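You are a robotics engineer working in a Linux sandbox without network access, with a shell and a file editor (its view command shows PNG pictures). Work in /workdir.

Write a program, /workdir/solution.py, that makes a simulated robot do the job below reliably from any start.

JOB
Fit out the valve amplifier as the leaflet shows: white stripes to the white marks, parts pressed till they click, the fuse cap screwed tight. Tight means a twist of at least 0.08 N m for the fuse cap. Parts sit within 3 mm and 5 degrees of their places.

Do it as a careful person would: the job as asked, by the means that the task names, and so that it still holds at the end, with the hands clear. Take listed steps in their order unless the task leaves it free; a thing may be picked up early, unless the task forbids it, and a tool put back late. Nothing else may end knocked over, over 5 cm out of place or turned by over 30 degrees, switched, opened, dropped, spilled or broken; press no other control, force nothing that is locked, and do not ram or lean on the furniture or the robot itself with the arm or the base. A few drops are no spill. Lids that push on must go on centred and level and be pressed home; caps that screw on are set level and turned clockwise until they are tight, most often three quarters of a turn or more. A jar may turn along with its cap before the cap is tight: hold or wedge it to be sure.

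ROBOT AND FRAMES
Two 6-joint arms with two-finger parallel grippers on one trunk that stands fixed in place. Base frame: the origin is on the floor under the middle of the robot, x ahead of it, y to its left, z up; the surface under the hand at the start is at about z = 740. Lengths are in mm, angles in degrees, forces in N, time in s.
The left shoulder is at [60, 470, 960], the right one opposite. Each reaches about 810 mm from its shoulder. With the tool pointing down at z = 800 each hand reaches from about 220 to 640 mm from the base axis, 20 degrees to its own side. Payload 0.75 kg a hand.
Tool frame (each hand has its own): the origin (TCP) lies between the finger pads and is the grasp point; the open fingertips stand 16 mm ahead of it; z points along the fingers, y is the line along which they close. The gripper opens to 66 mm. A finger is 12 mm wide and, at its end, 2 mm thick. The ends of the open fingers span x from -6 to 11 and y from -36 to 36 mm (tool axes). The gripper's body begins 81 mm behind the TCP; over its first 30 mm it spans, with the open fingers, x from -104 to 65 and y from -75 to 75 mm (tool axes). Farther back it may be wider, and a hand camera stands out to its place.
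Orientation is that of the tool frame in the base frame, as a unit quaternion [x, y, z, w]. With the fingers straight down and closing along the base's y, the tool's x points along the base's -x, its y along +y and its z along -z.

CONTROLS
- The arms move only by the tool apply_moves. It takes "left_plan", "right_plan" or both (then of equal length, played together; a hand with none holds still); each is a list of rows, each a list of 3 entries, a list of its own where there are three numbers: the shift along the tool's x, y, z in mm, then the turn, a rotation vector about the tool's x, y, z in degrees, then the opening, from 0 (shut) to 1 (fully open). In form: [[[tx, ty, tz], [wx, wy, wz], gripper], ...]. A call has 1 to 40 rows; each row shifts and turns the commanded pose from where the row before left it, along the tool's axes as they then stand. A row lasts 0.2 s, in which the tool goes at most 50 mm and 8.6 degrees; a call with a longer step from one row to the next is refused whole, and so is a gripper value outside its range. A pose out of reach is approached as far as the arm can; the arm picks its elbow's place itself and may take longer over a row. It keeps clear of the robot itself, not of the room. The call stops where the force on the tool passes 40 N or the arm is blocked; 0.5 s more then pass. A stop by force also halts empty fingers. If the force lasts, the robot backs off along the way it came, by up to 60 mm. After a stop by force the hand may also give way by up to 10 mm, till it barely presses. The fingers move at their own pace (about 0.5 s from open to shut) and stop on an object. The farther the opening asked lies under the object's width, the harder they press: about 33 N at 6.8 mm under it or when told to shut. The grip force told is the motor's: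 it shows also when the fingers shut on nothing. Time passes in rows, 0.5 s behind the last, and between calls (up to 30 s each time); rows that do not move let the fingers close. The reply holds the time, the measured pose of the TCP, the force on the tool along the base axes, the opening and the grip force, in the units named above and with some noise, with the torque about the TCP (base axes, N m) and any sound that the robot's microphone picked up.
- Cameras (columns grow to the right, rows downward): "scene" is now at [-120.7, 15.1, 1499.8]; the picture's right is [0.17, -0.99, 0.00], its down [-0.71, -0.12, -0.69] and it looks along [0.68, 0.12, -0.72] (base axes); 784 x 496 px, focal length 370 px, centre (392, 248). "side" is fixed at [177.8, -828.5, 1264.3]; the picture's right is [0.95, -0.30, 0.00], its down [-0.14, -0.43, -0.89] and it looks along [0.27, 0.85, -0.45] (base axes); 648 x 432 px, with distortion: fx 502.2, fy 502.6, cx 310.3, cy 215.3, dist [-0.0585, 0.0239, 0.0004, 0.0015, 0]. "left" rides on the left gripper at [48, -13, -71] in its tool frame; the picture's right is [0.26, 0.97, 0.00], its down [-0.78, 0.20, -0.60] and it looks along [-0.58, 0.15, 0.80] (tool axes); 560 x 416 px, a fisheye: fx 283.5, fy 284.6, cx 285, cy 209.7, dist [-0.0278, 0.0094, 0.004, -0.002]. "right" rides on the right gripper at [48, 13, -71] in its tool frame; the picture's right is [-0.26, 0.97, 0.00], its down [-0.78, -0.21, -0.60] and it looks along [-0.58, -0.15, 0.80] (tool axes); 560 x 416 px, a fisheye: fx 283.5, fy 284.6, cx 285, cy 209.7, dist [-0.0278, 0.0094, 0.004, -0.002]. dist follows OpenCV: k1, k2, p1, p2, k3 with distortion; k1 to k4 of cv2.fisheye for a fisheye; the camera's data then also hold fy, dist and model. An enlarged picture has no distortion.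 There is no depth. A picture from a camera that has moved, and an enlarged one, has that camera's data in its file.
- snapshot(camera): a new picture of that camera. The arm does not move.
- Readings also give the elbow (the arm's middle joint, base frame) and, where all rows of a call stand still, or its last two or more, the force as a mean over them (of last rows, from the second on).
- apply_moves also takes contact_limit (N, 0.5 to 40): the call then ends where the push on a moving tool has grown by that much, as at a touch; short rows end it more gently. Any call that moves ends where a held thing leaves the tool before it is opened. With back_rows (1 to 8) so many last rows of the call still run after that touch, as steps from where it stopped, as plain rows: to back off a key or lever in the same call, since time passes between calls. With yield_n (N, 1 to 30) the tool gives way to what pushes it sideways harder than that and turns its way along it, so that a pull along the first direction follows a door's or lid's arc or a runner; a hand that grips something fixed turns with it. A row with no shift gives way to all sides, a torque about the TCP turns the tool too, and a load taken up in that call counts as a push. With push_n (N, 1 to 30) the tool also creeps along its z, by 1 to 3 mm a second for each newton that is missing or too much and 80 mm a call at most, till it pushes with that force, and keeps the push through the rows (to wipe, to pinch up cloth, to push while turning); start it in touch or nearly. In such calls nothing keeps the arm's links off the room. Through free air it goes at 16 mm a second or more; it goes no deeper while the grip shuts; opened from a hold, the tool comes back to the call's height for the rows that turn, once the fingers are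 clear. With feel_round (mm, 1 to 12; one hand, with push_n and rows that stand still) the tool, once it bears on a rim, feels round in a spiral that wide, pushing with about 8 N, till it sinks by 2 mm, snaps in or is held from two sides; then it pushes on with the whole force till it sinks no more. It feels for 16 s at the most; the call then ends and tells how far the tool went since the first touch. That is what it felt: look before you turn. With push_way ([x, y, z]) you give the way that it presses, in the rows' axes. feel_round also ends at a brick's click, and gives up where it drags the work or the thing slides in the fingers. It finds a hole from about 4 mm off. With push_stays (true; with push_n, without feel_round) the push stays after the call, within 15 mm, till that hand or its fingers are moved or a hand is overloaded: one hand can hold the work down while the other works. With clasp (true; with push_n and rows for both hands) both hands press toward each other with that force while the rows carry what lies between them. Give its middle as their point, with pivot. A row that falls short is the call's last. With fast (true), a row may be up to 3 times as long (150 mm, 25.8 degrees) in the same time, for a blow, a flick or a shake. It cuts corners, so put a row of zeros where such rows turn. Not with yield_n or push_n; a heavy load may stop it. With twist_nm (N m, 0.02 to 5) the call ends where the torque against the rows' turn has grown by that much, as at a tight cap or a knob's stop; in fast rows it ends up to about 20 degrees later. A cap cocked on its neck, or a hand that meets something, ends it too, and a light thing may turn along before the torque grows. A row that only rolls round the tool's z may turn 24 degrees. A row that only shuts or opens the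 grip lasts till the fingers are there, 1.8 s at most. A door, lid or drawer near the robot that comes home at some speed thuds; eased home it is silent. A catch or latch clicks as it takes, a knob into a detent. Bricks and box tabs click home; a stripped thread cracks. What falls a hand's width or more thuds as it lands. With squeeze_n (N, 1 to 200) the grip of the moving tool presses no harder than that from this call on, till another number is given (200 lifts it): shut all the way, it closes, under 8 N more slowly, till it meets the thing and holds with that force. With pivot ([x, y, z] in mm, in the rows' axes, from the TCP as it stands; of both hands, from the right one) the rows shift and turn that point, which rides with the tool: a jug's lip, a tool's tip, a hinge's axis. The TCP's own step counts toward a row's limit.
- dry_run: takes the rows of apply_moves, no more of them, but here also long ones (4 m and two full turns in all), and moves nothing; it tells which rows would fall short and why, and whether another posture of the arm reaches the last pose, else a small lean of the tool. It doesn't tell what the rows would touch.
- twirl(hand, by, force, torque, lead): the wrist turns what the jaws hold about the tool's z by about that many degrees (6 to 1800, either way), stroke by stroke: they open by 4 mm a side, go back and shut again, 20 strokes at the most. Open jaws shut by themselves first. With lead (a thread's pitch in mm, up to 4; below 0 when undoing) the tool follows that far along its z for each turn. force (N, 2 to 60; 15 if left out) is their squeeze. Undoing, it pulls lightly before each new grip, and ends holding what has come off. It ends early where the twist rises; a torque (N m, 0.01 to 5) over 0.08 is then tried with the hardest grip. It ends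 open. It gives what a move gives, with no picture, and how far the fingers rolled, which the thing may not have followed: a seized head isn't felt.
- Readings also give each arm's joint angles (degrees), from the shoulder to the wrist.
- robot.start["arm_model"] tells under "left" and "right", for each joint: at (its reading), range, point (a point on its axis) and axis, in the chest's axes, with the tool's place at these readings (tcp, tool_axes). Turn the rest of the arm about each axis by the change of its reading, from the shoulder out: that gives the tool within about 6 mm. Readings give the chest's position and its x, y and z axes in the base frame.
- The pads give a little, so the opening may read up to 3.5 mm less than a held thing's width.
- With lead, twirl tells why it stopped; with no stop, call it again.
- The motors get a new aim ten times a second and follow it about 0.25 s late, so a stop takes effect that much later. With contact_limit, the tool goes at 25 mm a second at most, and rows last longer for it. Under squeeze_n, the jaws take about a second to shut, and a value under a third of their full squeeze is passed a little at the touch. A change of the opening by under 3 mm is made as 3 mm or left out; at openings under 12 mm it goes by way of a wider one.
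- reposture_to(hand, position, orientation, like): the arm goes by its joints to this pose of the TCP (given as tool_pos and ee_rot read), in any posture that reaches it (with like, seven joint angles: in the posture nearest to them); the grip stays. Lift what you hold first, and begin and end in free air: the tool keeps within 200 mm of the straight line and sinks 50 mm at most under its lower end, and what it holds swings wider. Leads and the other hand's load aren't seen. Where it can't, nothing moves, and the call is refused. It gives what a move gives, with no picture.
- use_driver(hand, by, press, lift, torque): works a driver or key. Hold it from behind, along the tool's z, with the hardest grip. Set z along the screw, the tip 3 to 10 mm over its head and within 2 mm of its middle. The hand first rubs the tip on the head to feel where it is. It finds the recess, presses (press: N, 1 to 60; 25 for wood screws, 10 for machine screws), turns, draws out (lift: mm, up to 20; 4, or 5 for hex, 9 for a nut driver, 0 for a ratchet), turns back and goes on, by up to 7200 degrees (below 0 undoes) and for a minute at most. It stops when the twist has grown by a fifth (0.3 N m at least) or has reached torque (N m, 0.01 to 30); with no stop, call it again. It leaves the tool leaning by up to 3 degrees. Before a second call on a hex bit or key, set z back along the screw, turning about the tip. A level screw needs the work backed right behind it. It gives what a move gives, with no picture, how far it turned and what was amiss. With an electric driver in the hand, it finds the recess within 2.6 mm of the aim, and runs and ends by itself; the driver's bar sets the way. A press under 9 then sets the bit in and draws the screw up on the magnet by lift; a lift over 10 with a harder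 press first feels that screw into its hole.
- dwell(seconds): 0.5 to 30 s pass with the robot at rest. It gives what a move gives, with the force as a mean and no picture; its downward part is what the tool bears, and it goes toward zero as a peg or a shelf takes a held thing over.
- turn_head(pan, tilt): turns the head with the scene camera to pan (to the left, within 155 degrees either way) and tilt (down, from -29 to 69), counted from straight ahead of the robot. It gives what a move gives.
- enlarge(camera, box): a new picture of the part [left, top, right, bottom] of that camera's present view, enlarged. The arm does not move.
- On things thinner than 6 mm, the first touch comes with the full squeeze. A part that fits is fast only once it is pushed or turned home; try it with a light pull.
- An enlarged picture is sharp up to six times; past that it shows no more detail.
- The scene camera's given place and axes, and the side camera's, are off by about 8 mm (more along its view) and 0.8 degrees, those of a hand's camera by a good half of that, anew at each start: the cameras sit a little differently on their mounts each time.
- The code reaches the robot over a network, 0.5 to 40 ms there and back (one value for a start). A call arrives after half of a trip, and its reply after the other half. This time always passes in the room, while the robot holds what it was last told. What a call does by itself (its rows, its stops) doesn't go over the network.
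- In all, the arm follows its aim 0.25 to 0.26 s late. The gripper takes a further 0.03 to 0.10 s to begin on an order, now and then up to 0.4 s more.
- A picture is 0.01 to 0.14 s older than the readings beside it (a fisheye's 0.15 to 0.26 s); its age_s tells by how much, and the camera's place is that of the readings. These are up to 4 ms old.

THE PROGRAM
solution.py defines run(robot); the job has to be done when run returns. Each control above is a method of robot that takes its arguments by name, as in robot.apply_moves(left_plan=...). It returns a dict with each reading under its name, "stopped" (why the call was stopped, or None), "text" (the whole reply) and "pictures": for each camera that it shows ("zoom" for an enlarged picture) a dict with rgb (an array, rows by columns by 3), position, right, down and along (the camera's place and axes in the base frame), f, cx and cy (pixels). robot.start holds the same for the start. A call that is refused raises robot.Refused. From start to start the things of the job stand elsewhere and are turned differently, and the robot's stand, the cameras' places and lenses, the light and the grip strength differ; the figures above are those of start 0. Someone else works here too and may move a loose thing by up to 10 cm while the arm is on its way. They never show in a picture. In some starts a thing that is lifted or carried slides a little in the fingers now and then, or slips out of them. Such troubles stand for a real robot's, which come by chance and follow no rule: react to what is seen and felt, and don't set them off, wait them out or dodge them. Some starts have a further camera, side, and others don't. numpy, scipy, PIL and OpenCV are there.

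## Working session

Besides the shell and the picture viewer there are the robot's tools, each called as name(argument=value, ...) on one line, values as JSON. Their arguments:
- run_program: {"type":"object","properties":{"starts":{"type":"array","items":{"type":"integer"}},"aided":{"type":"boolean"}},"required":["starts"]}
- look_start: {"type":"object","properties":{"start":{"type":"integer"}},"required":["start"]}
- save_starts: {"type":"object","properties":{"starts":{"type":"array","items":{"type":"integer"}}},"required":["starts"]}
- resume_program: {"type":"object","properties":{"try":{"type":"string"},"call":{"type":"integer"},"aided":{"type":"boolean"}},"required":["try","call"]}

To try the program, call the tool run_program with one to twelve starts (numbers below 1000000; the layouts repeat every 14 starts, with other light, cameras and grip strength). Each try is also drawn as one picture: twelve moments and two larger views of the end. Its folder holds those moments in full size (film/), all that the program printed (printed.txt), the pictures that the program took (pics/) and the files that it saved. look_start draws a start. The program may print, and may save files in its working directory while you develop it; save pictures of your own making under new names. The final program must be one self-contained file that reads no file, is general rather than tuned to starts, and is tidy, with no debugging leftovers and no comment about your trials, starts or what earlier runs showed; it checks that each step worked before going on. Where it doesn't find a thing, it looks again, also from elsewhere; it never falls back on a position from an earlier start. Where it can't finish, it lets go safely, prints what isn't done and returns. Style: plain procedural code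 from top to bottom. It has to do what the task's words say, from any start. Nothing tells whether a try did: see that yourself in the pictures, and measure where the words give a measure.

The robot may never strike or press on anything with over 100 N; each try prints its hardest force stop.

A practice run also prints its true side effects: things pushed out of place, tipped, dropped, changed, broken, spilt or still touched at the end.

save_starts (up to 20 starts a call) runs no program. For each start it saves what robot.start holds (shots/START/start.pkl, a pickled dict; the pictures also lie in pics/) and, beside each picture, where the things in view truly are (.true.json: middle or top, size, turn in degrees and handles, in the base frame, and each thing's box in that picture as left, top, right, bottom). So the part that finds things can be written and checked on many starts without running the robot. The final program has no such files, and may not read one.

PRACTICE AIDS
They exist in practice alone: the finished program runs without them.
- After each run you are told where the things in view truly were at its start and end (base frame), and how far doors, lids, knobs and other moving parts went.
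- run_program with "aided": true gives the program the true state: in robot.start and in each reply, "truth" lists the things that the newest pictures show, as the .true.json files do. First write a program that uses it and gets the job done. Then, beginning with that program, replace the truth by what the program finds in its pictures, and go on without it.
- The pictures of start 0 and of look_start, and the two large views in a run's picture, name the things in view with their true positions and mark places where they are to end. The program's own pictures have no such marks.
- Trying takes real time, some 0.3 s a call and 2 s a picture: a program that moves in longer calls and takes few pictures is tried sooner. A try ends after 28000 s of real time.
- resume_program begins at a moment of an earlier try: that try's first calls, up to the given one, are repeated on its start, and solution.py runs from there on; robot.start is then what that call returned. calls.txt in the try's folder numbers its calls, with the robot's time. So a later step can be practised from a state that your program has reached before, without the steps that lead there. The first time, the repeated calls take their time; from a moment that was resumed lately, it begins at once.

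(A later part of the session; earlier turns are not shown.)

```bash
cd /workdir; cat src/32_parts.py src/35_hand.py src/60_plan.py
```

```text
# ---------------------------------------------------------------------------------------------
# The parts. A part's frame: the middle of its foot, z up its axis, its white stripe towards -y.
# ---------------------------------------------------------------------------------------------
def end_edge(eye, radius, z, upward, outside, rim=1., crease=0., step=2.5):
    """The edge of a drum's upper (1) or lower (-1) end: where it is the outline, and where a crease."""
    rows = round_edge((0, 0, z), radius, step=step)
    near = (rows[:, :2] * (eye - rows[:, :3])[:, :2]).sum(1) > 0
    face_seen = (eye[2] - z) * upward > 0
    outline = near != face_seen
    rows[outline, 6:9] = outside * (Z * upward + (unit(rows[outline, :3] * [1, 1, 0]) if face_seen else 0))
    rows[:, 9] = np.where(outline, rim, crease * face_seen)
    return rows[rows[:, 9] > 0]


def drum_edges(eye, radius, z0, z1, outside=0, weight=1., creases=(0, 0), bevel=0.):
    return [flank_edges(eye, (0, 0), (radius, z0 + 1), (radius, z1 - 1), outside, weight, 2.5),
            end_edge(eye, radius - bevel, z0, -1, outside, weight, creases[0]),
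            end_edge(eye, radius - bevel, z1, 1, outside, weight, creases[1])]


def band_edges(eye, radius, z0, z1, step=2.5):
    rows = np.vstack([round_edge((0, 0, z), radius, 0, upward, 1.5, step) for z, upward in ((z0, 1), (z1, -1))])
    return rows[(unit(rows[:, :2]) * unit(eye - rows[:, :3])[:, :2]).sum(1) > 0.25]


def valve_outline(kind, eye):
    (radius, _), (_, neck), *glass = kind.profile
    rows = drum_edges(eye, radius, 0, neck, int(kind.colour == "dark"), 1.5, bevel=0.4)
    rows += [flank_edges(eye, (0, 0), a, b, 0, 0.8, 2.5) for a, b in zip(glass, glass[1:])]
    rows.append(end_edge(eye, *glass[-1], 1, 0, 0.5))
    rows += [round_edge((0, 0, z), kind.mica[0], weight=0.3, step=2.5) for z in kind.mica[1:]]
    return rows


def capacitor_outline(kind, eye):
    return drum_edges(eye, kind.radius, 0, kind.height, bevel=0.8) + [band_edges(eye, kind.radius, 8, 11)]


def screen_outline(kind, eye):
    return drum_edges(eye, kind.radius, 0, kind.height, creases=(1, 1))


def knob_outline(kind, eye):
    dark = int(kind.colour == "dark")
    foot, rim = kind.radius - np.array((0, 0.2) if kind is CAP else (0.3, 1))
    rows = [flank_edges(eye, (0, 0), (foot, 1), (kind.radius, kind.height - 1.5), dark, 1, 2.5),
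            end_edge(eye, foot, 0, -1, dark, 1, 0.7), end_edge(eye, rim, kind.height, 1, dark, 1, 0.7)]
    if eye[2] < 0:
        rows.append(round_edge((0, 0, 0), 9.6 if kind is CAP else 3.6, 1, step=1.5))
    if eye[2] > kind.height and kind is not CAP:
        z = kind.height + 0.4
        rows += [line_edge((1.1 * s, -1.8, z), (1.1 * s, -rim, z), -s * X, 1.5, 1) for s in (-1, 1)]
        rows += [line_edge((-0.7, -r, z), (0.7, -r, z), s * Y, 1.5, 0.5) for r, s in ((1.8, -1), (rim, 1))]
    return rows


def fuse_outline(kind, eye):
    return [flank_edges(eye, (0, 0), (2.8, 7.5), (2.8, 24.5), -1, 1, 1.5), band_edges(eye, 3, 7, 25, 1),
            *[flank_edges(eye, (0, 0), (3, z), (3, z + 7), 0, 1, 1.5) for z in (0, 25)],
            end_edge(eye, 3, 32, 1, 0, 1, 1, 1), end_edge(eye, 3, 0, -1, 0, 1, 1, 1)]


def cover_outline(kind, eye):
    half, middle, rows = np.array([29, 35, kind.height / 2]), Z * kind.height / 2, []
    for axis, a, b in ((0, 1, 2), (1, 2, 0), (2, 0, 1)):
        for sa, sb in itertools.product((-1, 1), repeat=2):
            u, v, w = np.eye(3)[a] * sa, np.eye(3)[b] * sb, np.eye(3)[axis]
            corner = middle + half * (u + v)
            faces = [n for n in (u, v) if (eye - corner) @ n > 0]
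            if faces:
                outward = faces[0] * (half @ np.abs(faces[0])) - half * (u + v)
                rows.append(line_edge(corner - w * (half - 2), corner + w * (half - 2),
                                      -outward * (len(faces) == 1), 1 if len(faces) == 1 else 0.4))
    return rows


def part_kind(name, profile, colour, edges, paint, pins=0, mica=None):
    """profile: the radius at rising heights; paint: rows of colour, height from, height to, half width."""
    radius, height = max(r for r, _ in profile), profile[-1][1]
    kind = Record(name=name, profile=profile, colour=colour, paint=paint, pins=pins, mica=mica,
                  radius=radius, height=height)
    kind.outline = lambda eye: np.vstack(edges(kind, eye))
    kind.solids = [hull(np.vstack([ring_points(r, z, 12) for r, z in profile]))]
    kind.solids += [drum(0.72 * profile[0][0], -pins, 0)] if pins else []
    return kind


def drum_kind(name, radius, height, colour, edges, more_paint=()):
    return part_kind(name, [(radius, 0), (radius, height)], colour, edges,
                     [(colour, 3, height - 3, 0.7 * radius), *more_paint])


LARGE = part_kind("large valve", [(15, 0), (15, 22), (13.4, 23), (21, 62), (19.7, 72.5), (13.3, 84), (12.6, 93),
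                                  (8, 98.5), (4, 100)], "dark", valve_outline,
                  [("dark", 3, 19, 10), ("glass", 38, 72, 4)], 14, (11, 33.3, 78.3))
BROWN = part_kind("brown-based valve", [(15, 0), (15, 22), (14.4, 23), (14.4, 69), (11.6, 76), (6, 79.5)], "rust",
                  valve_outline, [("rust", 3, 19, 10), ("glass", 37, 61, 4)], 14, (11, 34, 62.8))
SMALL = part_kind("small valve", [(10.4, 0), (10.4, 16), (10.2, 17), (10.2, 47.5), (8.7, 53), (4, 56)], "dark",
                  valve_outline, [("dark", 2, 14, 7), ("glass", 29, 42, 3)], 10, (7.8, 27.5, 44))
CAPACITOR = drum_kind("capacitor", 15, 60, "blue", capacitor_outline)
SCREEN = drum_kind("screen", 18, 76, "grey", screen_outline, [("shaded", 12, 64, 9)])
GREY_KNOB = drum_kind("grey knob", 12.5, 18, "grey", knob_outline)
BLACK_KNOB = drum_kind("black knob", 17, 18, "dark", knob_outline)
CAP = drum_kind("fuse cap", 13, 25, "yellow", knob_outline)
FUSE = part_kind("fuse", [(3, 0), (3, 32)], "grey", fuse_outline, [("grey", 13, 23, 1)])
COVER = drum_kind("transformer cover", 29, 56, "dark", cover_outline)
COVER.solids = [block((-29, 29), (-35, 35), (0, 56))]
for _kind in (LARGE, BROWN, SMALL, CAPACITOR, SCREEN, GREY_KNOB, BLACK_KNOB, CAP, FUSE, COVER):
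    _kind.points = np.vstack([skin(solid, 12) for solid in _kind.solids])
LONG, KNOBS = [LARGE, BROWN, SMALL, SCREEN, CAPACITOR], [BLACK_KNOB, GREY_KNOB]
STANCES = {COVER: (["standing"], []), FUSE: ([], ["lying", "standing"]), **dict.fromkeys(LONG, (["lying", "standing"], [])),
           **dict.fromkeys(KNOBS + [CAP], (["standing"], ["inverted", "lying"]))}       # the usual ones, the odd ones
SEARCH_ORDER = [COVER, CAPACITOR, CAP, BLACK_KNOB, BROWN, LARGE, SCREEN, SMALL, GREY_KNOB, FUSE]

STANDS = [(90.5, y, 18.2, 12.6, 16) for y in (-80, 0, 80)] + [(-4.2, y, 13.2, 8.7, 12) for y in (-70, 70)]
FUSE_STAND = [(-4.2, 85, 8.2, 4.4, 10)]     # x, y, outer and inner radius, height
RIM = 4
TRAY_SOLIDS = [block((-160, 160), (-140, 140), (-8, 0))] + [
    solid for s in (-1, 1) for solid in (block((s * 154, s * 160), (-140, 140), (0, RIM)),
                                         block((-160, 160), (s * 134, s * 140), (0, RIM)))]


def stand_edges(x, y, outer, inner, height, step=3.):
    return np.vstack([round_edge((x, y, height), radius, outside, 0, 2, step) for radius, outside in ((outer, -1), (inner, 1))])


def tray_edges(stands):
    """In the frame of the middle of a tray's mat, with x along its longer sides."""
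    rows = [stand_edges(*stand) for stand in stands]
    for s, (inset, brighter) in itertools.product((-1, 1), ((0, -1), (6, 1))):
        x, y = s * (160 - inset), s * (140 - inset)
        rows += [line_edge((x, -130, RIM), (x, 130, RIM), s * brighter * X, step=8),
                 line_edge((-150, y, RIM), (150, y, RIM), s * brighter * Y, step=8)]
    return np.vstack(rows)


# ---------------------------------------------------------------------------------------------
# The hand, in the tool frame
# ---------------------------------------------------------------------------------------------
MOUNT = {"left": turned([-31.14, -23.95, 72.41], [48, -12.7, -71]),
         "right": turned([-25.69, -33.34, 100.74], [48, 12.7, -71])}
FINGER = np.array([(16.5, -1, 9, 0, 1.5), (0, -6.8, 12.5, 1.5, 7), (-26, -16, 18, 4, 17.5),
                   (-42, -22, 25, 4, 26), (-72, -26, 26, 3, 26)])           # z, x from, x to, y from, y to
PAD, TIP = np.array([3.5, 0, 8]), np.array([4, 0, 16.5])
PALM = {hand: [block((-24, 24), (-75, 75), (-96, -72)), block((-28, 25), (-21, 21), (-135, -96)),
               block((-108, -28), (-23, 23), (-138, -96)), drum(35, -200, -135),
               block((40, 66), (SIDE[hand] * 13 - 13, SIDE[hand] * 13 + 13), (-90, -64))] for hand in HANDS}
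FINGER_SOLIDS = {s: [hull([(x, s * y, row[0]) for row in rows for x in row[1:3] for y in row[3:]])
                     for rows in (FINGER[:3], FINGER[2:])] for s in (-1, 1)}


def finger_solids(width):
    return [solid for s, solids in FINGER_SOLIDS.items() for solid in placed(shift(y=s * width / 2), solids)]


def finger_edges(width):
    """The fingers' outlines as the hand's own camera sees them."""
    rows = []
    for s in (-1, 1):
        edges = [((9.45, 1.5, 14), (14.6, 11, -10), (0, 1, 1), 1)]
        if width > 18:
            edges += [((-1.9, 0.16, 14), (-15.85, 3.9, -26), (-1, -0.3, 0), 1),
                      ((-1, 0.25, 16.1), (7, -0.45, 17.2), (0, -1, 1), 2)]
        for a, b, bright, weight in edges:
            a, b = (np.array([a, b]) + [0, width / 2, 0]) * [1, s, 1]
            rows.append(line_edge(a, b, np.multiply(bright, [1, s, 1]), weight, 1.5))
    return np.vstack(rows)


# ---------------------------------------------------------------------------------------------
# Choosing grasps. A grasp is the tool's pose in a part's frame, with the pads on the part's axis
# at some height, tilted from "straight down the axis" about the line along which they close.
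# ---------------------------------------------------------------------------------------------
# For each kind: the height of the grasp that fits it, those that leave room for that grasp, and others.
GRIPS = {LARGE: (62, (36, 30, 11), (44, 53, 62)), BROWN: (57, (32, 27, 11), (41, 50, 60)),
         SMALL: (45, (18, 13, 8), (25, 33, 42)), CAPACITOR: (47, (20, 13), (28, 37, 46)),
         SCREEN: (62, (38, 33, 43), (22, 54)), GREY_KNOB: (12.5, (5,), ()), BLACK_KNOB: (12.5, (5,), ()),
         CAP: (15, (7,), ()), FUSE: (31, (10, 5), (16,)), COVER: (40, (), ())}
SPINS = {COVER: (0, 180), **{kind: range(0, 360, 30) for kind in (CAPACITOR, SCREEN, CAP, FUSE)}}


def width_at(kind, height):
    return 2 * np.interp(height, *np.array(kind.profile).T[::-1])


def grasps(heights, tilts, turns, depths=(8,)):
    """Rows of height, tilt, turn and depth (of the part's axis along the tool's z), and their poses."""
    poses = (np.array([shift(z=h) for h in heights])[:, None, None, None]
             @ np.array([rz(turn) for turn in turns])[:, None]
             @ np.array([ry(tilt) @ DOWN for tilt in tilts])[:, None, None]
             @ np.array([shift(-PAD[0], 0, -depth) for depth in depths]))
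    return np.array(list(itertools.product(heights, tilts, turns, depths)), float), poses.reshape(-1, 4, 4)


def pose_costs(hand, poses, width, ways):
    """The cost of working at each of the tool's poses, which it comes to and leaves by the ways (shifts)."""
    q = posture(hand, poses)
    cost = strain(q)
    for way in ways:
        far = posture(hand, way(poses), 2)
        cost[~(np.abs(far - q).max(-1) < 60)] = np.inf
    able = np.isfinite(cost)
    if able.any():
        cost[able] += crowding(clearance(carry(poses[able], hand_points(hand, width))))
    return cost


def best_pose(hand, poses, extra, width, ways):
    """The index and the cost of the cheapest of the poses, each of which costs so much extra."""
    least = extra + strain(posture(hand, poses))
    order, best = np.argsort(least)[:(least < 40).sum()], (0, np.inf)
    for first in range(0, len(order), 400):
        batch = order[first:first + 400]
        if least[batch[0]] >= best[1]:
            break
        cost = extra[batch] + pose_costs(hand, poses[batch], width, ways)
        best = min(best, (batch[cost.argmin()], cost.min()), key=lambda pair: pair[1])
    return best


def lifted(height):
    return lambda poses: shift(z=height) @ poses


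def backed(distance):
    return lambda poses: poses @ shift(z=-distance)


def seat_costs(hand, job, holds):
    """The cost of fitting a job's part with each of the grasps; some reach should be left for corrections."""
    seat, tilt = world.chassis @ job.pose, atan2(holds[:, 2, 0], -holds[:, 2, 2])
    over, farther = lifted(job.rims[0] + 25), shift(*12 * unit((seat[:3, 3] - SHOULDER[hand]) * [1, 1, 0]))
    cost = pose_costs(hand, seat @ holds, width_at(job.kind, GRIPS[job.kind][0]) + 7, [over])
    cost += np.minimum(strain(posture(hand, farther @ over(seat @ holds))), 6)
    return cost + (tilt / 18) ** 2 + np.maximum(tilt, 0) / 10 + np.where(np.abs(tilt) > 56, np.inf, 0)


def seat_grasps(hand, job):
    """The grasps with which a hand can fit a job's part, and their costs, cheapest first."""
    _, holds = grasps([GRIPS[job.kind][0]], range(-48, 49, 6), (90, 270) if job.kind is COVER else range(0, 360, 15))
    cost = seat_costs(hand, job, holds)
    order = np.argsort(cost)[:(cost < 18).sum()]
    return holds[order], cost[order]


def spun(kind, holds):
    """For each grasp, all that are as good as it on a part that looks the same when turned."""
    return np.array([rz(spin) for spin in SPINS.get(kind, [0])]) @ holds[:, None]


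def cheapest(options):
    return min((option for option in options if option.cost < 40), key=lambda option: option.cost, default=None)


def pick_options(hand, part, holds, extra, width, aside=0, **more):
    """The best of the grasps (which cost so much extra and lie so far aside) with the fingers opened more and less."""
    poses, options = part.pose @ holds, []
    extra = extra + np.nan_to_num(np.abs(posture(hand, poses) - joints(hand)).max(-1)) / 250
    for room in (12, 7) if len(holds) else ():
        opening = min(width + room, OPENING)
        tight = np.interp(room / 2 - np.abs(aside), (-2.5, 0.5, 3.5, 6), (7, 2.5, 0.7, 0))
        i, cost = best_pose(hand, poses, extra + tight, opening, [backed(25), lifted(30)])
        options.append(Record(hand=hand, part=part, hold=holds[i], cost=cost, opening=opening, width=width, **more))
    return options


def leaning(kind, holds, cost):
    """The grasps, and for the cover, which tips into line as the fingers shut, those that lean sideways."""
    leans = np.array([0, -6, 6, -12, 12] if kind is COVER else [0])
    tips = np.array([shift(*PAD) @ rx(lean) @ shift(*-PAD) for lean in leans])
    return (holds[:, None] @ tips).reshape(-1, 4, 4), (cost[:, None] + np.abs(leans) / 3).ravel()


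def picks_to_fit(hand, part, seats):
    """Picks of a standing part with the grasps (and their costs) by which the hand can fit it."""
    holds, cost = spun(part.kind, seats[0][:80]), seats[1][:80]
    holds, cost = leaning(part.kind, holds.reshape(-1, 4, 4), np.repeat(cost, holds.shape[1]))
    return pick_options(hand, part, holds, cost, width_at(part.kind, GRIPS[part.kind][0]), fits=True)


def upright(part):
    """Whether a part is one to take from above, as it is to be fitted."""
    return part.kind not in LONG and part.stance == "standing"


def picks_to_move(hand, part):
    """Picks of any part that is only to be set down elsewhere."""
    if not upright(part):
        return picks_across(hand, part, 0)
    height = GRIPS[part.kind][0]
    rows, holds = grasps([height], range(-48, 49, 6), (90, 270) if part.kind is COVER else range(0, 360, 15))
    holds, cost = leaning(part.kind, holds, ((rows[:, 1] + 24) / 18) ** 2)
    return pick_options(hand, part, holds, cost, width_at(part.kind, height), fits=False)


def picks_across(hand, part, again=7):
    """Picks of a part across its body or by its foot; again: the cost of one that leaves no room at its top."""
    up, lying = heading(part.pose[2, :3]), part.stance == "lying"
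    tilts = [s * tilt for tilt in (range(140, 181, 10) if part.stance == "inverted" else range(40, 141, 10)) for s in (-1, 1)]
    turns = [up + side + flip for side in range(-51, 52, 3) for flip in (0, 180)] if lying else range(0, 360, 20)
    asides = np.array([0, -3, 3, -6, 6] if lying else [0])
    nudges = np.array([rz(up) @ shift(y=aside) @ rz(-up) for aside in asides])
    _, low, high = GRIPS[part.kind]
    options = []
    for rank, height in enumerate(low + high):
        rows, holds = grasps([height], tilts, turns, (13, 14.5) if part.kind is FUSE else (6, 10, 13))
        poses = part.pose @ holds
        tilt, slope = np.abs(rows[:, 1]), 90 - acos(np.abs(poses[:, 2, 1]))
        passable = (height in low) & (tilt > 75) & ((tilt < 105) | (part.kind is not SCREEN))
        extra = (((tilt - 95) / 35) ** 2 + (slope / 22) ** 2 + np.interp(rows[:, 3], (6, 10, 13), (0, 0.4, 2))
                 + again * ~passable + 0.3 * rank)
        able = (poses[:, 2, 2] < -0.3) & np.isfinite(strain(posture(hand, poses, 0)))
        options += pick_options(hand, part, (nudges[:, None] @ holds[able]).reshape(-1, 4, 4),
                                np.tile(extra[able], len(asides)), width_at(part.kind, height),
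                                np.repeat(asides, able.sum()), fits=False)
    return options


def best_pick(parts, choose, *left_out):
    """The cheapest way to pick up one of the parts; choose(hand, part) tells the ways there are."""
    options = []
    for part in parts:
        map_room(part, *left_out)
        options += [option for hand in HANDS for option in choose(hand, part)]
    map_room()
    return cheapest(options)


def best_push(hand, part, way):
    """The pose from which shut fingertips best push a lying part sideways by a shift, and its cost."""
    middle, radius = middle_of(part.kind, part.pose), width_at(part.kind, part.kind.height / 2) / 2
    rows = np.array(list(itertools.product((0, 15, 30), range(0, 60, 10), range(0, 360, 30), (-20, 0, 20))))
    poses = np.array([aimed(hand, middle - (radius * cos(rise) + 3) * unit(way) + radius * sin(rise) * Z, *lean)
                      for rise, *lean in rows]) @ shift(*-TIP)
    map_room(part)
    later = pose_costs(hand, shift(*way) @ poses, 0, [lifted(30)])
    later += 3 * crowding(clearance(carry(shift(*way + 3 * Z) @ part.pose, part.kind.points)[None]))
    map_room()
    i, cost = best_pose(hand, poses, later / 2 + rows[:, 0] / 30, 0, [lifted(25), backed(25)])
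    return poses[i], cost


def free_rests(kind, stance, keep_off):
    """Poses in which a part can rest on the table or a mat with room round it."""
    low, high = bench()
    places = np.array([shift(x, y, floor_under((x, y, 0)) - MAT) for x in range(290, 640, 25)
                       for y in np.arange(low + 50, high - 50, 25)])
    rests = (places[:, None] @ np.array([resting(kind, stance, 0, 0, yaw) for yaw in range(0, 360, 30)])).reshape(-1, 4, 4)
    ground = carry(rests, kind.points[::2])
    ground[..., 2] = np.repeat(places[:, 2, 3], 12)[:, None] + MAT + 10
    free = clearance(ground) >= 20
    for solid in keep_off:
        free[free] = gap(ground[free], [solid]) > 15
    return rests[free]


def best_rest(hand, stance, job, keep_off):
    """Where the hand had best set its load down: if for a job, where a hand can pick it up and fit it."""
    load = arms[hand].load
    rests = free_rests(load.kind, stance, keep_off)
    extra = norm(rests[:, :2, 3] - tool(hand)[:2, 3], axis=1) / 200
    if stance == "lying":
        on_table = rests[:, 2, 3] < TABLE + load.kind.radius + 1
        extra += 4 * on_table + np.maximum(norm(rests[:, :2, 3] - SHOULDER[hand][:2], axis=1) - 500, 0) / 30
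        slants = np.array([0, 20, 35, 50])        # held by its top, it is let down foot first
        tips = [shift(load.kind.radius, 0, -load.kind.pins / 2) @ ry(-slant) @ shift(-load.kind.radius, 0, load.kind.pins / 2)
                @ rz(spin - heading(load.pose[2, :3])) for slant in slants for spin in (0, 180)]
        rests, extra = (rests[:, None] @ tips).reshape(-1, 4, 4), (extra[:, None] + np.repeat(slants, 2) / 5).ravel()
    elif job and stance == "standing":
        later = np.full(len(rests), np.inf)
        for taker in HANDS:
            holds, costs = seat_grasps(taker, job)
            spare = grasps(GRIPS[job.kind][:1], range(-48, 1, 6), [90])[1]      # to move it once more
            holds, costs = np.vstack([holds, spare]), np.r_[costs, np.full(len(spare), costs.min(initial=50) + 12)]
            for i in np.unique(holds[:, 2, 0].round(2), return_index=True)[1]:
                cost = pose_costs(taker, rests @ holds[i], min(load.width + 12, OPENING), [backed(25), lifted(30)])
                later = np.minimum(later, cost + costs[i])
        extra += np.minimum(later, 25)
    i, cost = best_pose(hand, rests @ inv(load.pose), extra, min(load.width + 12, OPENING), [lifted(30)])
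    if cost > 40:
        raise Trouble(f"there is no place for the {load.kind.name}")
    return rests[i]


ORIENTATIONS = np.array([frame((0, 0, 0), R) for R in Rotation.random(1500, random_state=1).as_matrix()])


def hands_apart(giver, relative, way_in, opening):
    """The least gap between the hands while one comes to a pose in the other's frame and the other backs off."""
    width = arms[giver].width
    taker = hand_points(OTHER[giver], opening)
    coming = np.array([shift(*way_in * d) @ relative for d in (0, 20, 45)])
    staying = np.array([shift(z=d) @ relative for d in (0, 20, 45)])
    return min(gap(carry(coming, taker), hand_solids(giver, np.eye(4), width)).min(),
               gap(carry(staying, taker), hand_solids(giver, np.eye(4), width + 12)).min())


def meeting(giver, relative, way_in, target):
    """The best pose of the giver's tool for a handover after which the other arm goes to a posture."""
    taker, load = OTHER[giver], arms[giver].load
    middle = middle_of(load.kind, load.pose)
    places = np.array([shift(x, y, z) for x in (330, 420) for y in (-60, 40, 140) for z in (1010, 1090)])
    poses = (places[:, None] @ ORIENTATIONS @ shift(*-middle)).reshape(-1, 4, 4)
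    poses = poses[np.isfinite(strain(posture(giver, poses)))]
    cost, close, apart = 0, {}, {}
    for hand, here, off, near in ((giver, poses, poses @ shift(z=-60), joints(giver)),
                                  (taker, poses @ relative, poses @ shift(*way_in * 55) @ relative, target)):
        q, far = close[hand], apart[hand] = posture(hand, here), posture(hand, off)
        cost = cost + strain(q) + strain(far) + np.nan_to_num((np.abs(q - near) + 3 * np.abs(q - far)).max(-1)) / 120
    for i in np.argsort(cost)[:min(25, (cost < 12).sum())]:
        points = {hand: arm_points(hand, close[hand][i], OPENING, arms[hand].load) for hand in HANDS}
        solids = {hand: arm_solids(hand, close[hand][i], OPENING) + placed(poses[i], solids_of(load)) for hand in HANDS}
        if all(clearance(points[hand][None] - 25 * Z)[0] >= 20 and points[hand][:, 0].min() > 60
               and gap(points[hand], forearm_solids(OTHER[hand], close[OTHER[hand]][i])) > 30
               and way_is_free(hand, [apart[hand][i], HOME[hand]], OPENING, None, solids[OTHER[hand]]) for hand in HANDS):
            return poses[i], cost[i]
    return None, np.inf


def plan_handover(giver, job):
    """The best way to pass the held part into a grasp with which the other hand can fit it."""
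    taker, load = OTHER[giver], arms[giver].load
    width = width_at(job.kind, GRIPS[job.kind][0])
    opening, way_in, options, tried = min(width + 14, OPENING), load.pose[:3, 2], [], []
    for hold, seat_cost in zip(*seat_grasps(taker, job)):
        if options and (len(options) > 7 or seat_cost > cheapest(options).cost - 1):
            break
        if any(np.allclose(hold, variant) for variant in tried):
            continue
        variants = spun(job.kind, hold[None])[0]
        rooms = np.array([hands_apart(giver, load.pose @ variant, way_in, opening) for variant in variants])
        tried += list(variants)
        for i in np.argsort(-rooms)[:min(3, (rooms > 1.5).sum())]:
            pose, cost = meeting(giver, load.pose @ variants[i], way_in, posture(taker, world.chassis @ job.pose @ hold))
            if pose is not None:
                options.append(Record(pose=pose, hold=variants[i], opening=opening, width=width,
                                      cost=seat_cost + cost + crowding(rooms[i])))
    return cheapest(options)
```

```bash
cd /workdir; cat src/75_pick.py
```

```text
# ---------------------------------------------------------------------------------------------
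# Picking parts up, looking them over, passing them on and setting them down
# ---------------------------------------------------------------------------------------------
TURNS = np.arange(0, 360, 0.5)
CLEAR = 0.18


def part_view(camera, kind, T, border):
    return look(camera, ball(middle_of(kind, T), np.hypot(kind.radius, kind.height / 2) + border))


def stripe_signs(view, kind, T):
    """For each turn of a valve at T about its axis, how clearly the view shows its stripe there, or NaN where it
    doesn't show that side. The stripe is an even, pale bar; a gleam on the base fades towards its edges."""
    out, side = (np.column_stack([sin(TURNS + a), -cos(TURNS + a), 0 * TURNS]) for a in (0, 90))
    (radius, _), (_, neck), *_ = kind.profile
    middles = np.array([(radius + 0.3) * out + z * Z for z in np.linspace(0.2, 0.8, 9) * neck])
    facing = (unit((carry(inv(T), view.camera[:3, 3]) - middles[4]) * [1, 1, 0]) * out).sum(1) > 0.5
    points = carry(T, middles + np.linspace(-3.1, 3.1, 7)[:, None, None, None] * side)
    light = np.log(sample(view.rgb, project(view, points)).min(-1) + 15)
    fading = np.ptp(light[2:5], axis=0) + np.maximum(light[[1, 5]] - light[[0, 6]], 0).mean(0)
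    steps = light[2:5].min(0) - light[[1, 5]].mean(0) - fading
    covered = hidden(points[::3].reshape(-1, 3), view.camera[:3, 3], view.covers, 0.5).reshape(3, 9, -1).any(0)
    clarity = np.sort(np.where(covered | ~inside(view, project(view, points[3])), -9, steps), 0)[-3]
    return np.where(facing & (clarity > -9), np.maximum(clarity, 0), np.nan)


def pin_signs(view, kind, T):
    """For each turn of a valve at T about its axis, how clearly the view shows the gleam of its pins there."""
    holes, step = (SMALL_PINS, 0.3) if kind is SMALL else (LARGE_PINS, 0.345)
    pins = np.array([(x, y, -z * kind.pins) for x, y in holes for z in (0.2, 0.35, 0.5, 0.65)])
    across = np.outer(np.arange(-6, 7) * step, unit(np.cross(Z, carry(inv(T), view.camera[:3, 3]))))
    points = carry(np.array([rz(turn) for turn in TURNS]), pins)[:, :, None] + across
    light = np.log(sample(view.rgb, project(view, carry(T, points))).mean(-1) + 15)
    ridge = light[..., 4:9] - np.maximum(light[..., :5], light[..., 8:])
    return np.clip(ridge.reshape(len(TURNS), 4, 4, 5).mean(2), -0.3, 0.6).mean(1).max(1)


def stripe_turn(signs):
    """The turn at which some views show the stripe, and in how many of them; if in none, where they saw least."""
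    seen, signs = np.isfinite(signs), np.nan_to_num(signs)
    near = maximum_filter1d(signs, 21, mode="wrap")
    if near.max() < CLEAR:
        return TURNS[gaussian_filter1d(seen.any(0) + 0.01 * seen.sum(0), 20, mode="wrap").argmin()], 0
    best = np.argmax((near * (near >= CLEAR)).sum(0) + 0.01 * signs.sum(0))
    weights = np.maximum(signs - 0.5 * near, 0).sum(0)[(np.arange(-20, 21) + best) % len(TURNS)]
    return TURNS[best] + np.linspace(-10, 10, 41) @ weights / weights.sum(), (near[:, best] >= CLEAR).sum()


def fuse_in_stand(view, T):
    """The fuse as it fits the view in its stand near T, which shows better than the fuse does."""
    _, _, outer, inner, height = FUSE_STAND[0]
    edges = stand_edges(0, 0, outer, inner, height, 1.5)
    T = fit([view], lambda eye: edges, T, freedom(T, (6, 6, 1.5), (0, 0, 0)), 5).pose
    view.covers += placed(T, [drum(inner, 0, height - 2)])
    fuse = matched(view, FUSE, "standing", T, 0, 0.4, 0.3)
    fuse.score += 0.45 * (fuse.edges > 0.25)
    return fuse


def close_matches(view, part):
    """The part as it fits a close view about where it was: as it lay, the other way round and, if a knob, turned."""
    kind, T = part.kind, part.pose
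    if kind is FUSE and part.stance == "standing" and near_stand(FUSE, T):
        return [fuse_in_stand(view, shift(*T[:2, 3], MAT))]
    rise, found = 7 if on_deck(kind, T) else 3, []
    other_way = {"lying": "lying", "standing": "inverted", "inverted": "standing"}[part.stance]
    for stance, T in ((part.stance, T), (other_way, flipped(kind, T))):
        if stance in sum(STANCES[kind], []):
            found.append(matched(view, kind, stance, T, 5, 6, rise))
            turns = range(10, 360, 10) if kind in KNOBS and stance == "standing" else ()
            found += [matched(view, kind, stance, pose @ rz(turn), 0, 1, 1) for pose in [found[-1].pose] for turn in turns]
    return found


def look_closely(hand, part):
    """Measure a loose part's pose with the hand's camera. If it doesn't show clearly where it was, look round
    there, then also from higher up. Tell whether it was in place."""
    kind, middle = part.kind, middle_of(part.kind, part.pose)
    others = [other for other in world.loose if other is not part]
    view = part_view(hand, kind, part.pose, 30)
    view.covers += chassis_solids() + bodies(others)
    found = close_matches(view, part)
    for higher in (False, True):
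        if any(map(is_clear, found)):
            break
        view = look_down(hand, middle, 160, 240) if higher else look(hand, ball(middle, 120))
        plan = view and plan_view([view], middle[:2] - 160, middle[:2] + 160, others)
        for other in likeliest(candidates(plan, kind, sum(STANCES[kind], []), 6), [kind], others) if plan else ():
            other.score *= 0.85
            found.append(other)
    best = max(found, key=lambda guess: guess.edges * guess.score)
    if best.score < 0.25:
        world.loose.remove(part)
        world.refuted.append(part)
        raise Trouble(f"the {kind.name} is not where it was")
    swing = angle(best.pose[:3, 2], part.pose[:3, 2])
    part.stance, part.pose = best.stance, best.pose
    return norm(middle_of(kind, best.pose) - middle) < 12 and min(swing, 180 - swing) < 20


def load_seen(hand, views):
    """The load's pose in the hand as some views show it, and the score of that."""
    load, T = arms[hand].load, tool(hand)
    twists = np.vstack([freedom(T @ shift(*PAD), (3, 0.5, 3), (0.8, 5, 0.8)),
                        freedom(T @ load.pose, (0, 0, 0), (0, 0, 4 * (load.kind in KNOBS)))])
    found = fit(views, load.kind.outline, T @ load.pose, twists, 4)
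    return inv(T) @ found.pose, found.score


def differs(kind, A, B, slide, swing):
    return norm(middle_of(kind, A) - middle_of(kind, B)) > slide or angle(A[:3, 2], B[:3, 2]) > swing


def lies_as_it_did(hand):
    """Measure the load anew with its hand's camera; tell whether that shows it much as before."""
    check_hold(hand)
    load = arms[hand].load
    view = part_view(hand, load.kind, tool(hand) @ load.pose, 12)
    pose, score = load_seen(hand, [view])
    same = score > load.score - 0.15 and not differs(load.kind, pose, load.pose, 6, 8)
    load.pose, load.score, load.view = pose if score > 0.25 else load.pose, score, view
    return same


def between_pads(kind, pose):
    """A part's pose in the hand, brought into line with the pads."""
    middle = pose[:3, 3] + pose[:3, 2] * ((PAD - pose[:3, 3]) @ pose[:3, 2])
    if kind is COVER:
        square = np.cross(pose[:3, 0], Y * np.sign(pose[1, 0]))
    else:
        square = np.cross(pose[:3, 2], pose[:3, 2] * [1, 0, 1])
    return shift(*middle * [1, 0, 1]) @ turned(np.degrees(square)) @ shift(*-middle) @ pose


def close_on(hand, kind, T, width):
    """Shut the fingers on the part at T; it is then the hand's load."""
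    if not max(width - 6, 1) < grip(hand, 0) < width + 2.5:
        return False
    pose = between_pads(kind, inv(tool(hand)) @ T)
    arms[hand].load = Record(kind=kind, pose=pose, width=arms[hand].width, tries=0, score=0)
    return True


def approach(hand, T):
    """A posture from which the hand's camera sees the place of a grasp at T."""
    for back, up in ((65, 0), (45, 25), (25, 40), (40, 0), (25, 0)):
        q = posture(hand, shift(z=up) @ T @ shift(z=-back), 2)
        if np.abs(q - posture(hand, T, 0)).max() < 60:
            return q
    raise Trouble("a place is out of reach")


def pick_up(parts, choose):
    """Pick up the part that is easiest to get; choose(hand, part) tells the ways of doing so."""
    option = best_pick(parts, choose)
    if not option:
        raise Trouble(f"there is no grasp on the {parts[0].kind.name}")
    hand, part = option.hand, option.part
    park(OTHER[hand])
    for _ in range(4):
        arms[hand].opening = OPENING
        travel(hand, approach(hand, part.pose @ option.hold), 2)
        in_place = look_closely(hand, part)
        option = best_pick([part], lambda taker, _: choose(hand, part) if taker == hand else [])
        if not option:
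            raise Trouble(f"there is no grasp on the {part.kind.name}")
        goal = part.pose @ option.hold
        step = inv(tool(hand)) @ goal
        if in_place and np.abs(posture(hand, goal) - joints(hand)).max() < 45 and norm(turn_of(step)) < 25 and norm(step[:3, 3]) < 95:
            break
    else:
        travel(hand, approach(hand, goal))
    arms[hand].opening = option.opening
    straight(hand, goal @ shift(z=-24))
    straight(hand, goal, 5)
    settle_at(hand, goal, PAD, 1, 3)
    world.loose.remove(part)
    map_room()
    held = close_on(hand, part.kind, part.pose, option.width)
    if not held or part.kind is FUSE:
        world.refuted.append(part)
    if not held:
        grip(hand, option.opening)
        straight(hand, goal @ shift(z=-24))
        raise Trouble(f"the grasp on the {part.kind.name} missed")
    straight(hand, shift(z=30) @ goal, 6)
    check_hold(hand)
    return option


def check_hold(hand):
    if arms[hand].width < arms[hand].load.width - 6 or arms[hand].width < 1:
        name, arms[hand].load = arms[hand].load.kind.name, None
        raise Trouble(f"the {name} slipped out of the hand")


def show(hand, point, facing):
    """Hold a point of the load up with a direction of it (both in the tool's frame) towards the scene camera;
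    tell the view and the load's pose in it, if the arm can do that."""
    eye, arm = state.head[:3, 3], arms[hand]
    places = [(x, -SIDE[hand] * y, z) for x in (260, 360) for y in (90, 220) for z in (1000, 1100)]
    poses = np.array([along(place, eye - place, Z) @ rz(spin) for place in np.array(places) for spin in range(0, 360, 15)])
    poses = poses @ inv(along(point, facing, np.roll(facing, 1) + 0.1))
    q = posture(hand, poses)
    cost = strain(q) + np.nan_to_num(np.abs(q - joints(hand)).max(1)) / 40 + norm(poses[:, :3, 3] - eye, axis=1) / 150
    other = arm_solids(OTHER[hand], joints(OTHER[hand]), OPENING)
    for i in np.argsort(cost)[:min(40, np.isfinite(cost).sum())]:
        points = arm_points(hand, q[i], arm.width, arm.load)
        if (clearance(points[None])[0] >= 20 and gap(points, other) > 40 and points[:-len(FOREARM_POINTS), 0].min() > 80
                and not hidden(ball(carry(poses[i], point), 20), eye, forearm_solids(hand, q[i]) + other).any()):
            travel(hand, q[i], 2)
            T = tool(hand) @ arm.load.pose
            view = part_view("scene", arm.load.kind, T, 18)
            found = fit([view], arm.load.kind.outline, T, freedom(frame(carry(T, Z * 20)), (3, 3, 3), (1.5, 1.5, 1.5)), 4)
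            return Record(view=view, pose=found.pose, score=found.score)
    return None


def show_side(hand, side):
    load = arms[hand].load
    return show(hand, carry(load.pose, 10 * Z), load.pose[:3, :3] @ (sin(side), -cos(side), -0.2))


def find_stripe(hand, sides, needed, shown=(), signs=()):
    """Show the scene camera sides of the held valve till so many views show its stripe; if none does, go by its pins."""
    load, sides, shown = arms[hand].load, list(sides), list(shown)
    signs = [np.full(len(TURNS), np.nan), *signs, *(stripe_signs(s.view, load.kind, s.pose) for s in shown)]
    turn, views = stripe_turn(signs)
    while sides and views < needed:
        side = min(sides, key=lambda side: abs(wrap(side - turn)))
        sides.remove(side)
        new = (not views or abs(wrap(side - turn)) < 70) and show_side(hand, side)
        if new:
            shown.append(new)
            signs.append(stripe_signs(new.view, load.kind, new.pose))
            turn, views = stripe_turn(signs)
    if not views and shown:
        turn = TURNS[sum(pin_signs(s.view, load.kind, s.pose) for s in shown).argmax()]
    load.pose = load.pose @ rz(turn)


def find_load(hand):
    """Find the load anew with the scene camera: it may have swung between the pads or lie the other way round."""
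    load, pad = arms[hand].load, tool(hand) @ shift(*PAD)
    view = look("scene", ball(pad[:3, 3], load.kind.height))
    guesses = [pad @ ry(swing) @ shift(*-PAD) @ load.pose for swing in range(0, 360, 12)]
    found = [fit([view], load.kind.outline, T, freedom(pad, (6, 3, 6), (1.5, 5, 1.5)), 3)
             for T in guesses + [tool(hand) @ flipped(load.kind, load.pose)]]
    best = max(found, key=lambda f: f.support * (1 - 0.25 / max(f.score, 0.01)))
    load.pose = between_pads(load.kind, inv(tool(hand)) @ best.pose)


def end_is_closed(view, T):
    """Whether the upper end of the screen at T is evenly lit, as the inside of a tube is not."""
    points = carry(T, np.vstack([ring_points(r, SCREEN.height, 24) for r in (3, 6, 9, 12, 14)]))
    light = np.log(sample(view.rgb, project(view, points)).mean(-1) + 10)
    return np.ptp(np.percentile(light, (5, 95))) < 0.3


def find_closed_end(hand, ahead):
    """Show the scene camera either end of the held screen, from the side that is ahead of the fingers."""
    load = arms[hand].load
    for slant in (0.7, 0.7, 0.3, 0.3):
        shown = show(hand, carry(load.pose, Z * SCREEN.height), unit(load.pose[:3, 2] + slant * ahead))
        if not shown or not end_is_closed(shown.view, shown.pose):
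            load.pose = flipped(SCREEN, load.pose)
        if shown:
            return
    raise Trouble("the screen can't be shown to the camera")


def look_over(hand):
    """Find out just how a long part lies in the hand that picked it up."""
    load = arms[hand].load
    for _ in range(2):
        lies_as_it_did(hand)
        signs = [stripe_signs(load.view, load.kind, tool(hand) @ load.pose)] if load.kind.pins else []
        ahead = unit(Z - load.pose[:3, 2] * load.pose[2, 2])
        sides = list(heading(ahead @ load.pose[:3, :3]) + np.array([45, 135, 0, 180, 90]))
        shown = None
        while sides and not shown:
            shown = show_side(hand, sides.pop(0))
        if not shown or shown.score > 0.47:
            break
        find_load(hand)
    if load.kind.pins:
        find_stripe(hand, sides, 1, [shown] * bool(shown), signs)
    if load.kind is SCREEN:
        find_closed_end(hand, ahead)


def hand_over(giver, plan):
    """Pass the load, which is at the meeting place, to the other hand."""
    taker, load = OTHER[giver], arms[giver].load
    T = tool(giver) @ load.pose
    arms[taker].opening = plan.opening
    travel(taker, posture(taker, T @ shift(z=55) @ plan.hold, 0), 2)
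    check_hold(giver)
    T = tool(giver) @ load.pose
    found = fit([part_view(taker, load.kind, T, 15)], load.kind.outline, T,
                freedom(T @ shift(z=load.kind.height / 2), (3, 3, 2), (1.5, 1.5, 0)), 4)
    T = found.pose if found.score > 0.25 else T
    straight(taker, T @ plan.hold, 6)
    settle_at(taker, T @ plan.hold, PAD, 1, 3)
    if not close_on(taker, load.kind, T, plan.width):
        grip(taker, plan.opening)
        straight(taker, T @ shift(z=55) @ plan.hold)
        raise Trouble(f"the {load.kind.name} was not taken over")
    arms[giver].load = None
    grip(giver, load.width + 14)
    straight(giver, tool(giver) @ shift(z=-60), 12, 0)
    park(giver)


def pass_on(giver, job):
    """Pass the load into a grasp with which the other hand can fit it; tell whether there was a way."""
    for _ in range(3):
        if job.kind in LONG:
            look_over(giver)
        plan = plan_handover(giver, job)
        if not plan:
            return False
        travel(giver, posture(giver, plan.pose), 2)
        if lies_as_it_did(giver):
            break
    hand_over(giver, plan)
    return True


def set_down(hand, job=None, keep_off=()):
    """Set the load down clear of some solids, and if for a job, where it is easy to take for that."""
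    load = arms[hand].load
    tilt = angle(load.pose[:3, 2], -Z)
    stance = "lying" if load.kind in LONG + [FUSE] or 60 < tilt < 135 else "standing" if tilt < 90 else "inverted"
    rest = best_rest(hand, stance, job, keep_off)
    goal = rest @ inv(load.pose)
    travel(hand, posture(hand, shift(z=25) @ goal, 0))
    straight(hand, shift(z=3) @ goal, 6)
    straight(hand, shift(z=-1.2) @ goal, 2)
    arms[hand].load = None
    world.loose.append(Record(kind=load.kind, stance=stance, pose=rest, edges=0, score=1))
    grip(hand, load.width + 13)
    withdraw(hand)
    map_room()
    if stance == "lying" and rest[2, 2] > 0.1:
        survey()


def roll_aside(part, way):
    """Push a lying part sideways with shut fingertips."""
    hand = min(HANDS, key=lambda hand: best_push(hand, part, way)[1])
    park(OTHER[hand])
    arms[hand].opening = OPENING
    travel(hand, approach(hand, best_push(hand, part, way)[0]), 2)
    in_place = look_closely(hand, part)
    start, cost = best_push(hand, part, way)
    if in_place and cost < 30:
        grip(hand, 0, 8)
        travel(hand, posture(hand, shift(z=25) @ start, 0))
        straight(hand, start, 5)
        settle_at(hand, start, TIP, 1, 3)
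        straight(hand, shift(*way + 3 * unit(way)) @ start, 1.5)
        withdraw(hand)
        survey()


def make_room(parts, choose):
    """If it is hard to pick up any of the parts, move a neighbour away, or roll one of them clear."""
    option = best_pick(parts, choose)
    cost = option.cost if option else 45
    distance = lambda other: min(norm(other.pose[:3, 3] - part.pose[:3, 3]) for part in parts)
    for other in sorted(world.loose, key=distance) if cost > 12 else ():
        if other.kind not in (FUSE, parts[0].kind) and distance(other) < 220:
            freed = best_pick(parts, choose, other)
            if freed and freed.cost < cost - 5 and best_pick([other], picks_to_move):
                hand = pick_up([other], picks_to_move).hand
                return set_down(hand, keep_off=[drum(170, TABLE, DECK, freed.part.pose[:2, 3])])
    for part, distance in itertools.product(parts, (12, -12, 24, -24)) if cost > 20 else ():
        way = distance * unit(np.cross(Z, part.pose[:3, 2]))
        rolled = Record(**{**vars(part), "pose": shift(*way) @ part.pose})
        freed = part.stance == "lying" and best_pick([rolled], choose, part)
        if freed and freed.cost < cost - 6 and min(best_push(hand, part, way)[1] for hand in HANDS) < 20:
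            return roll_aside(part, way)
```

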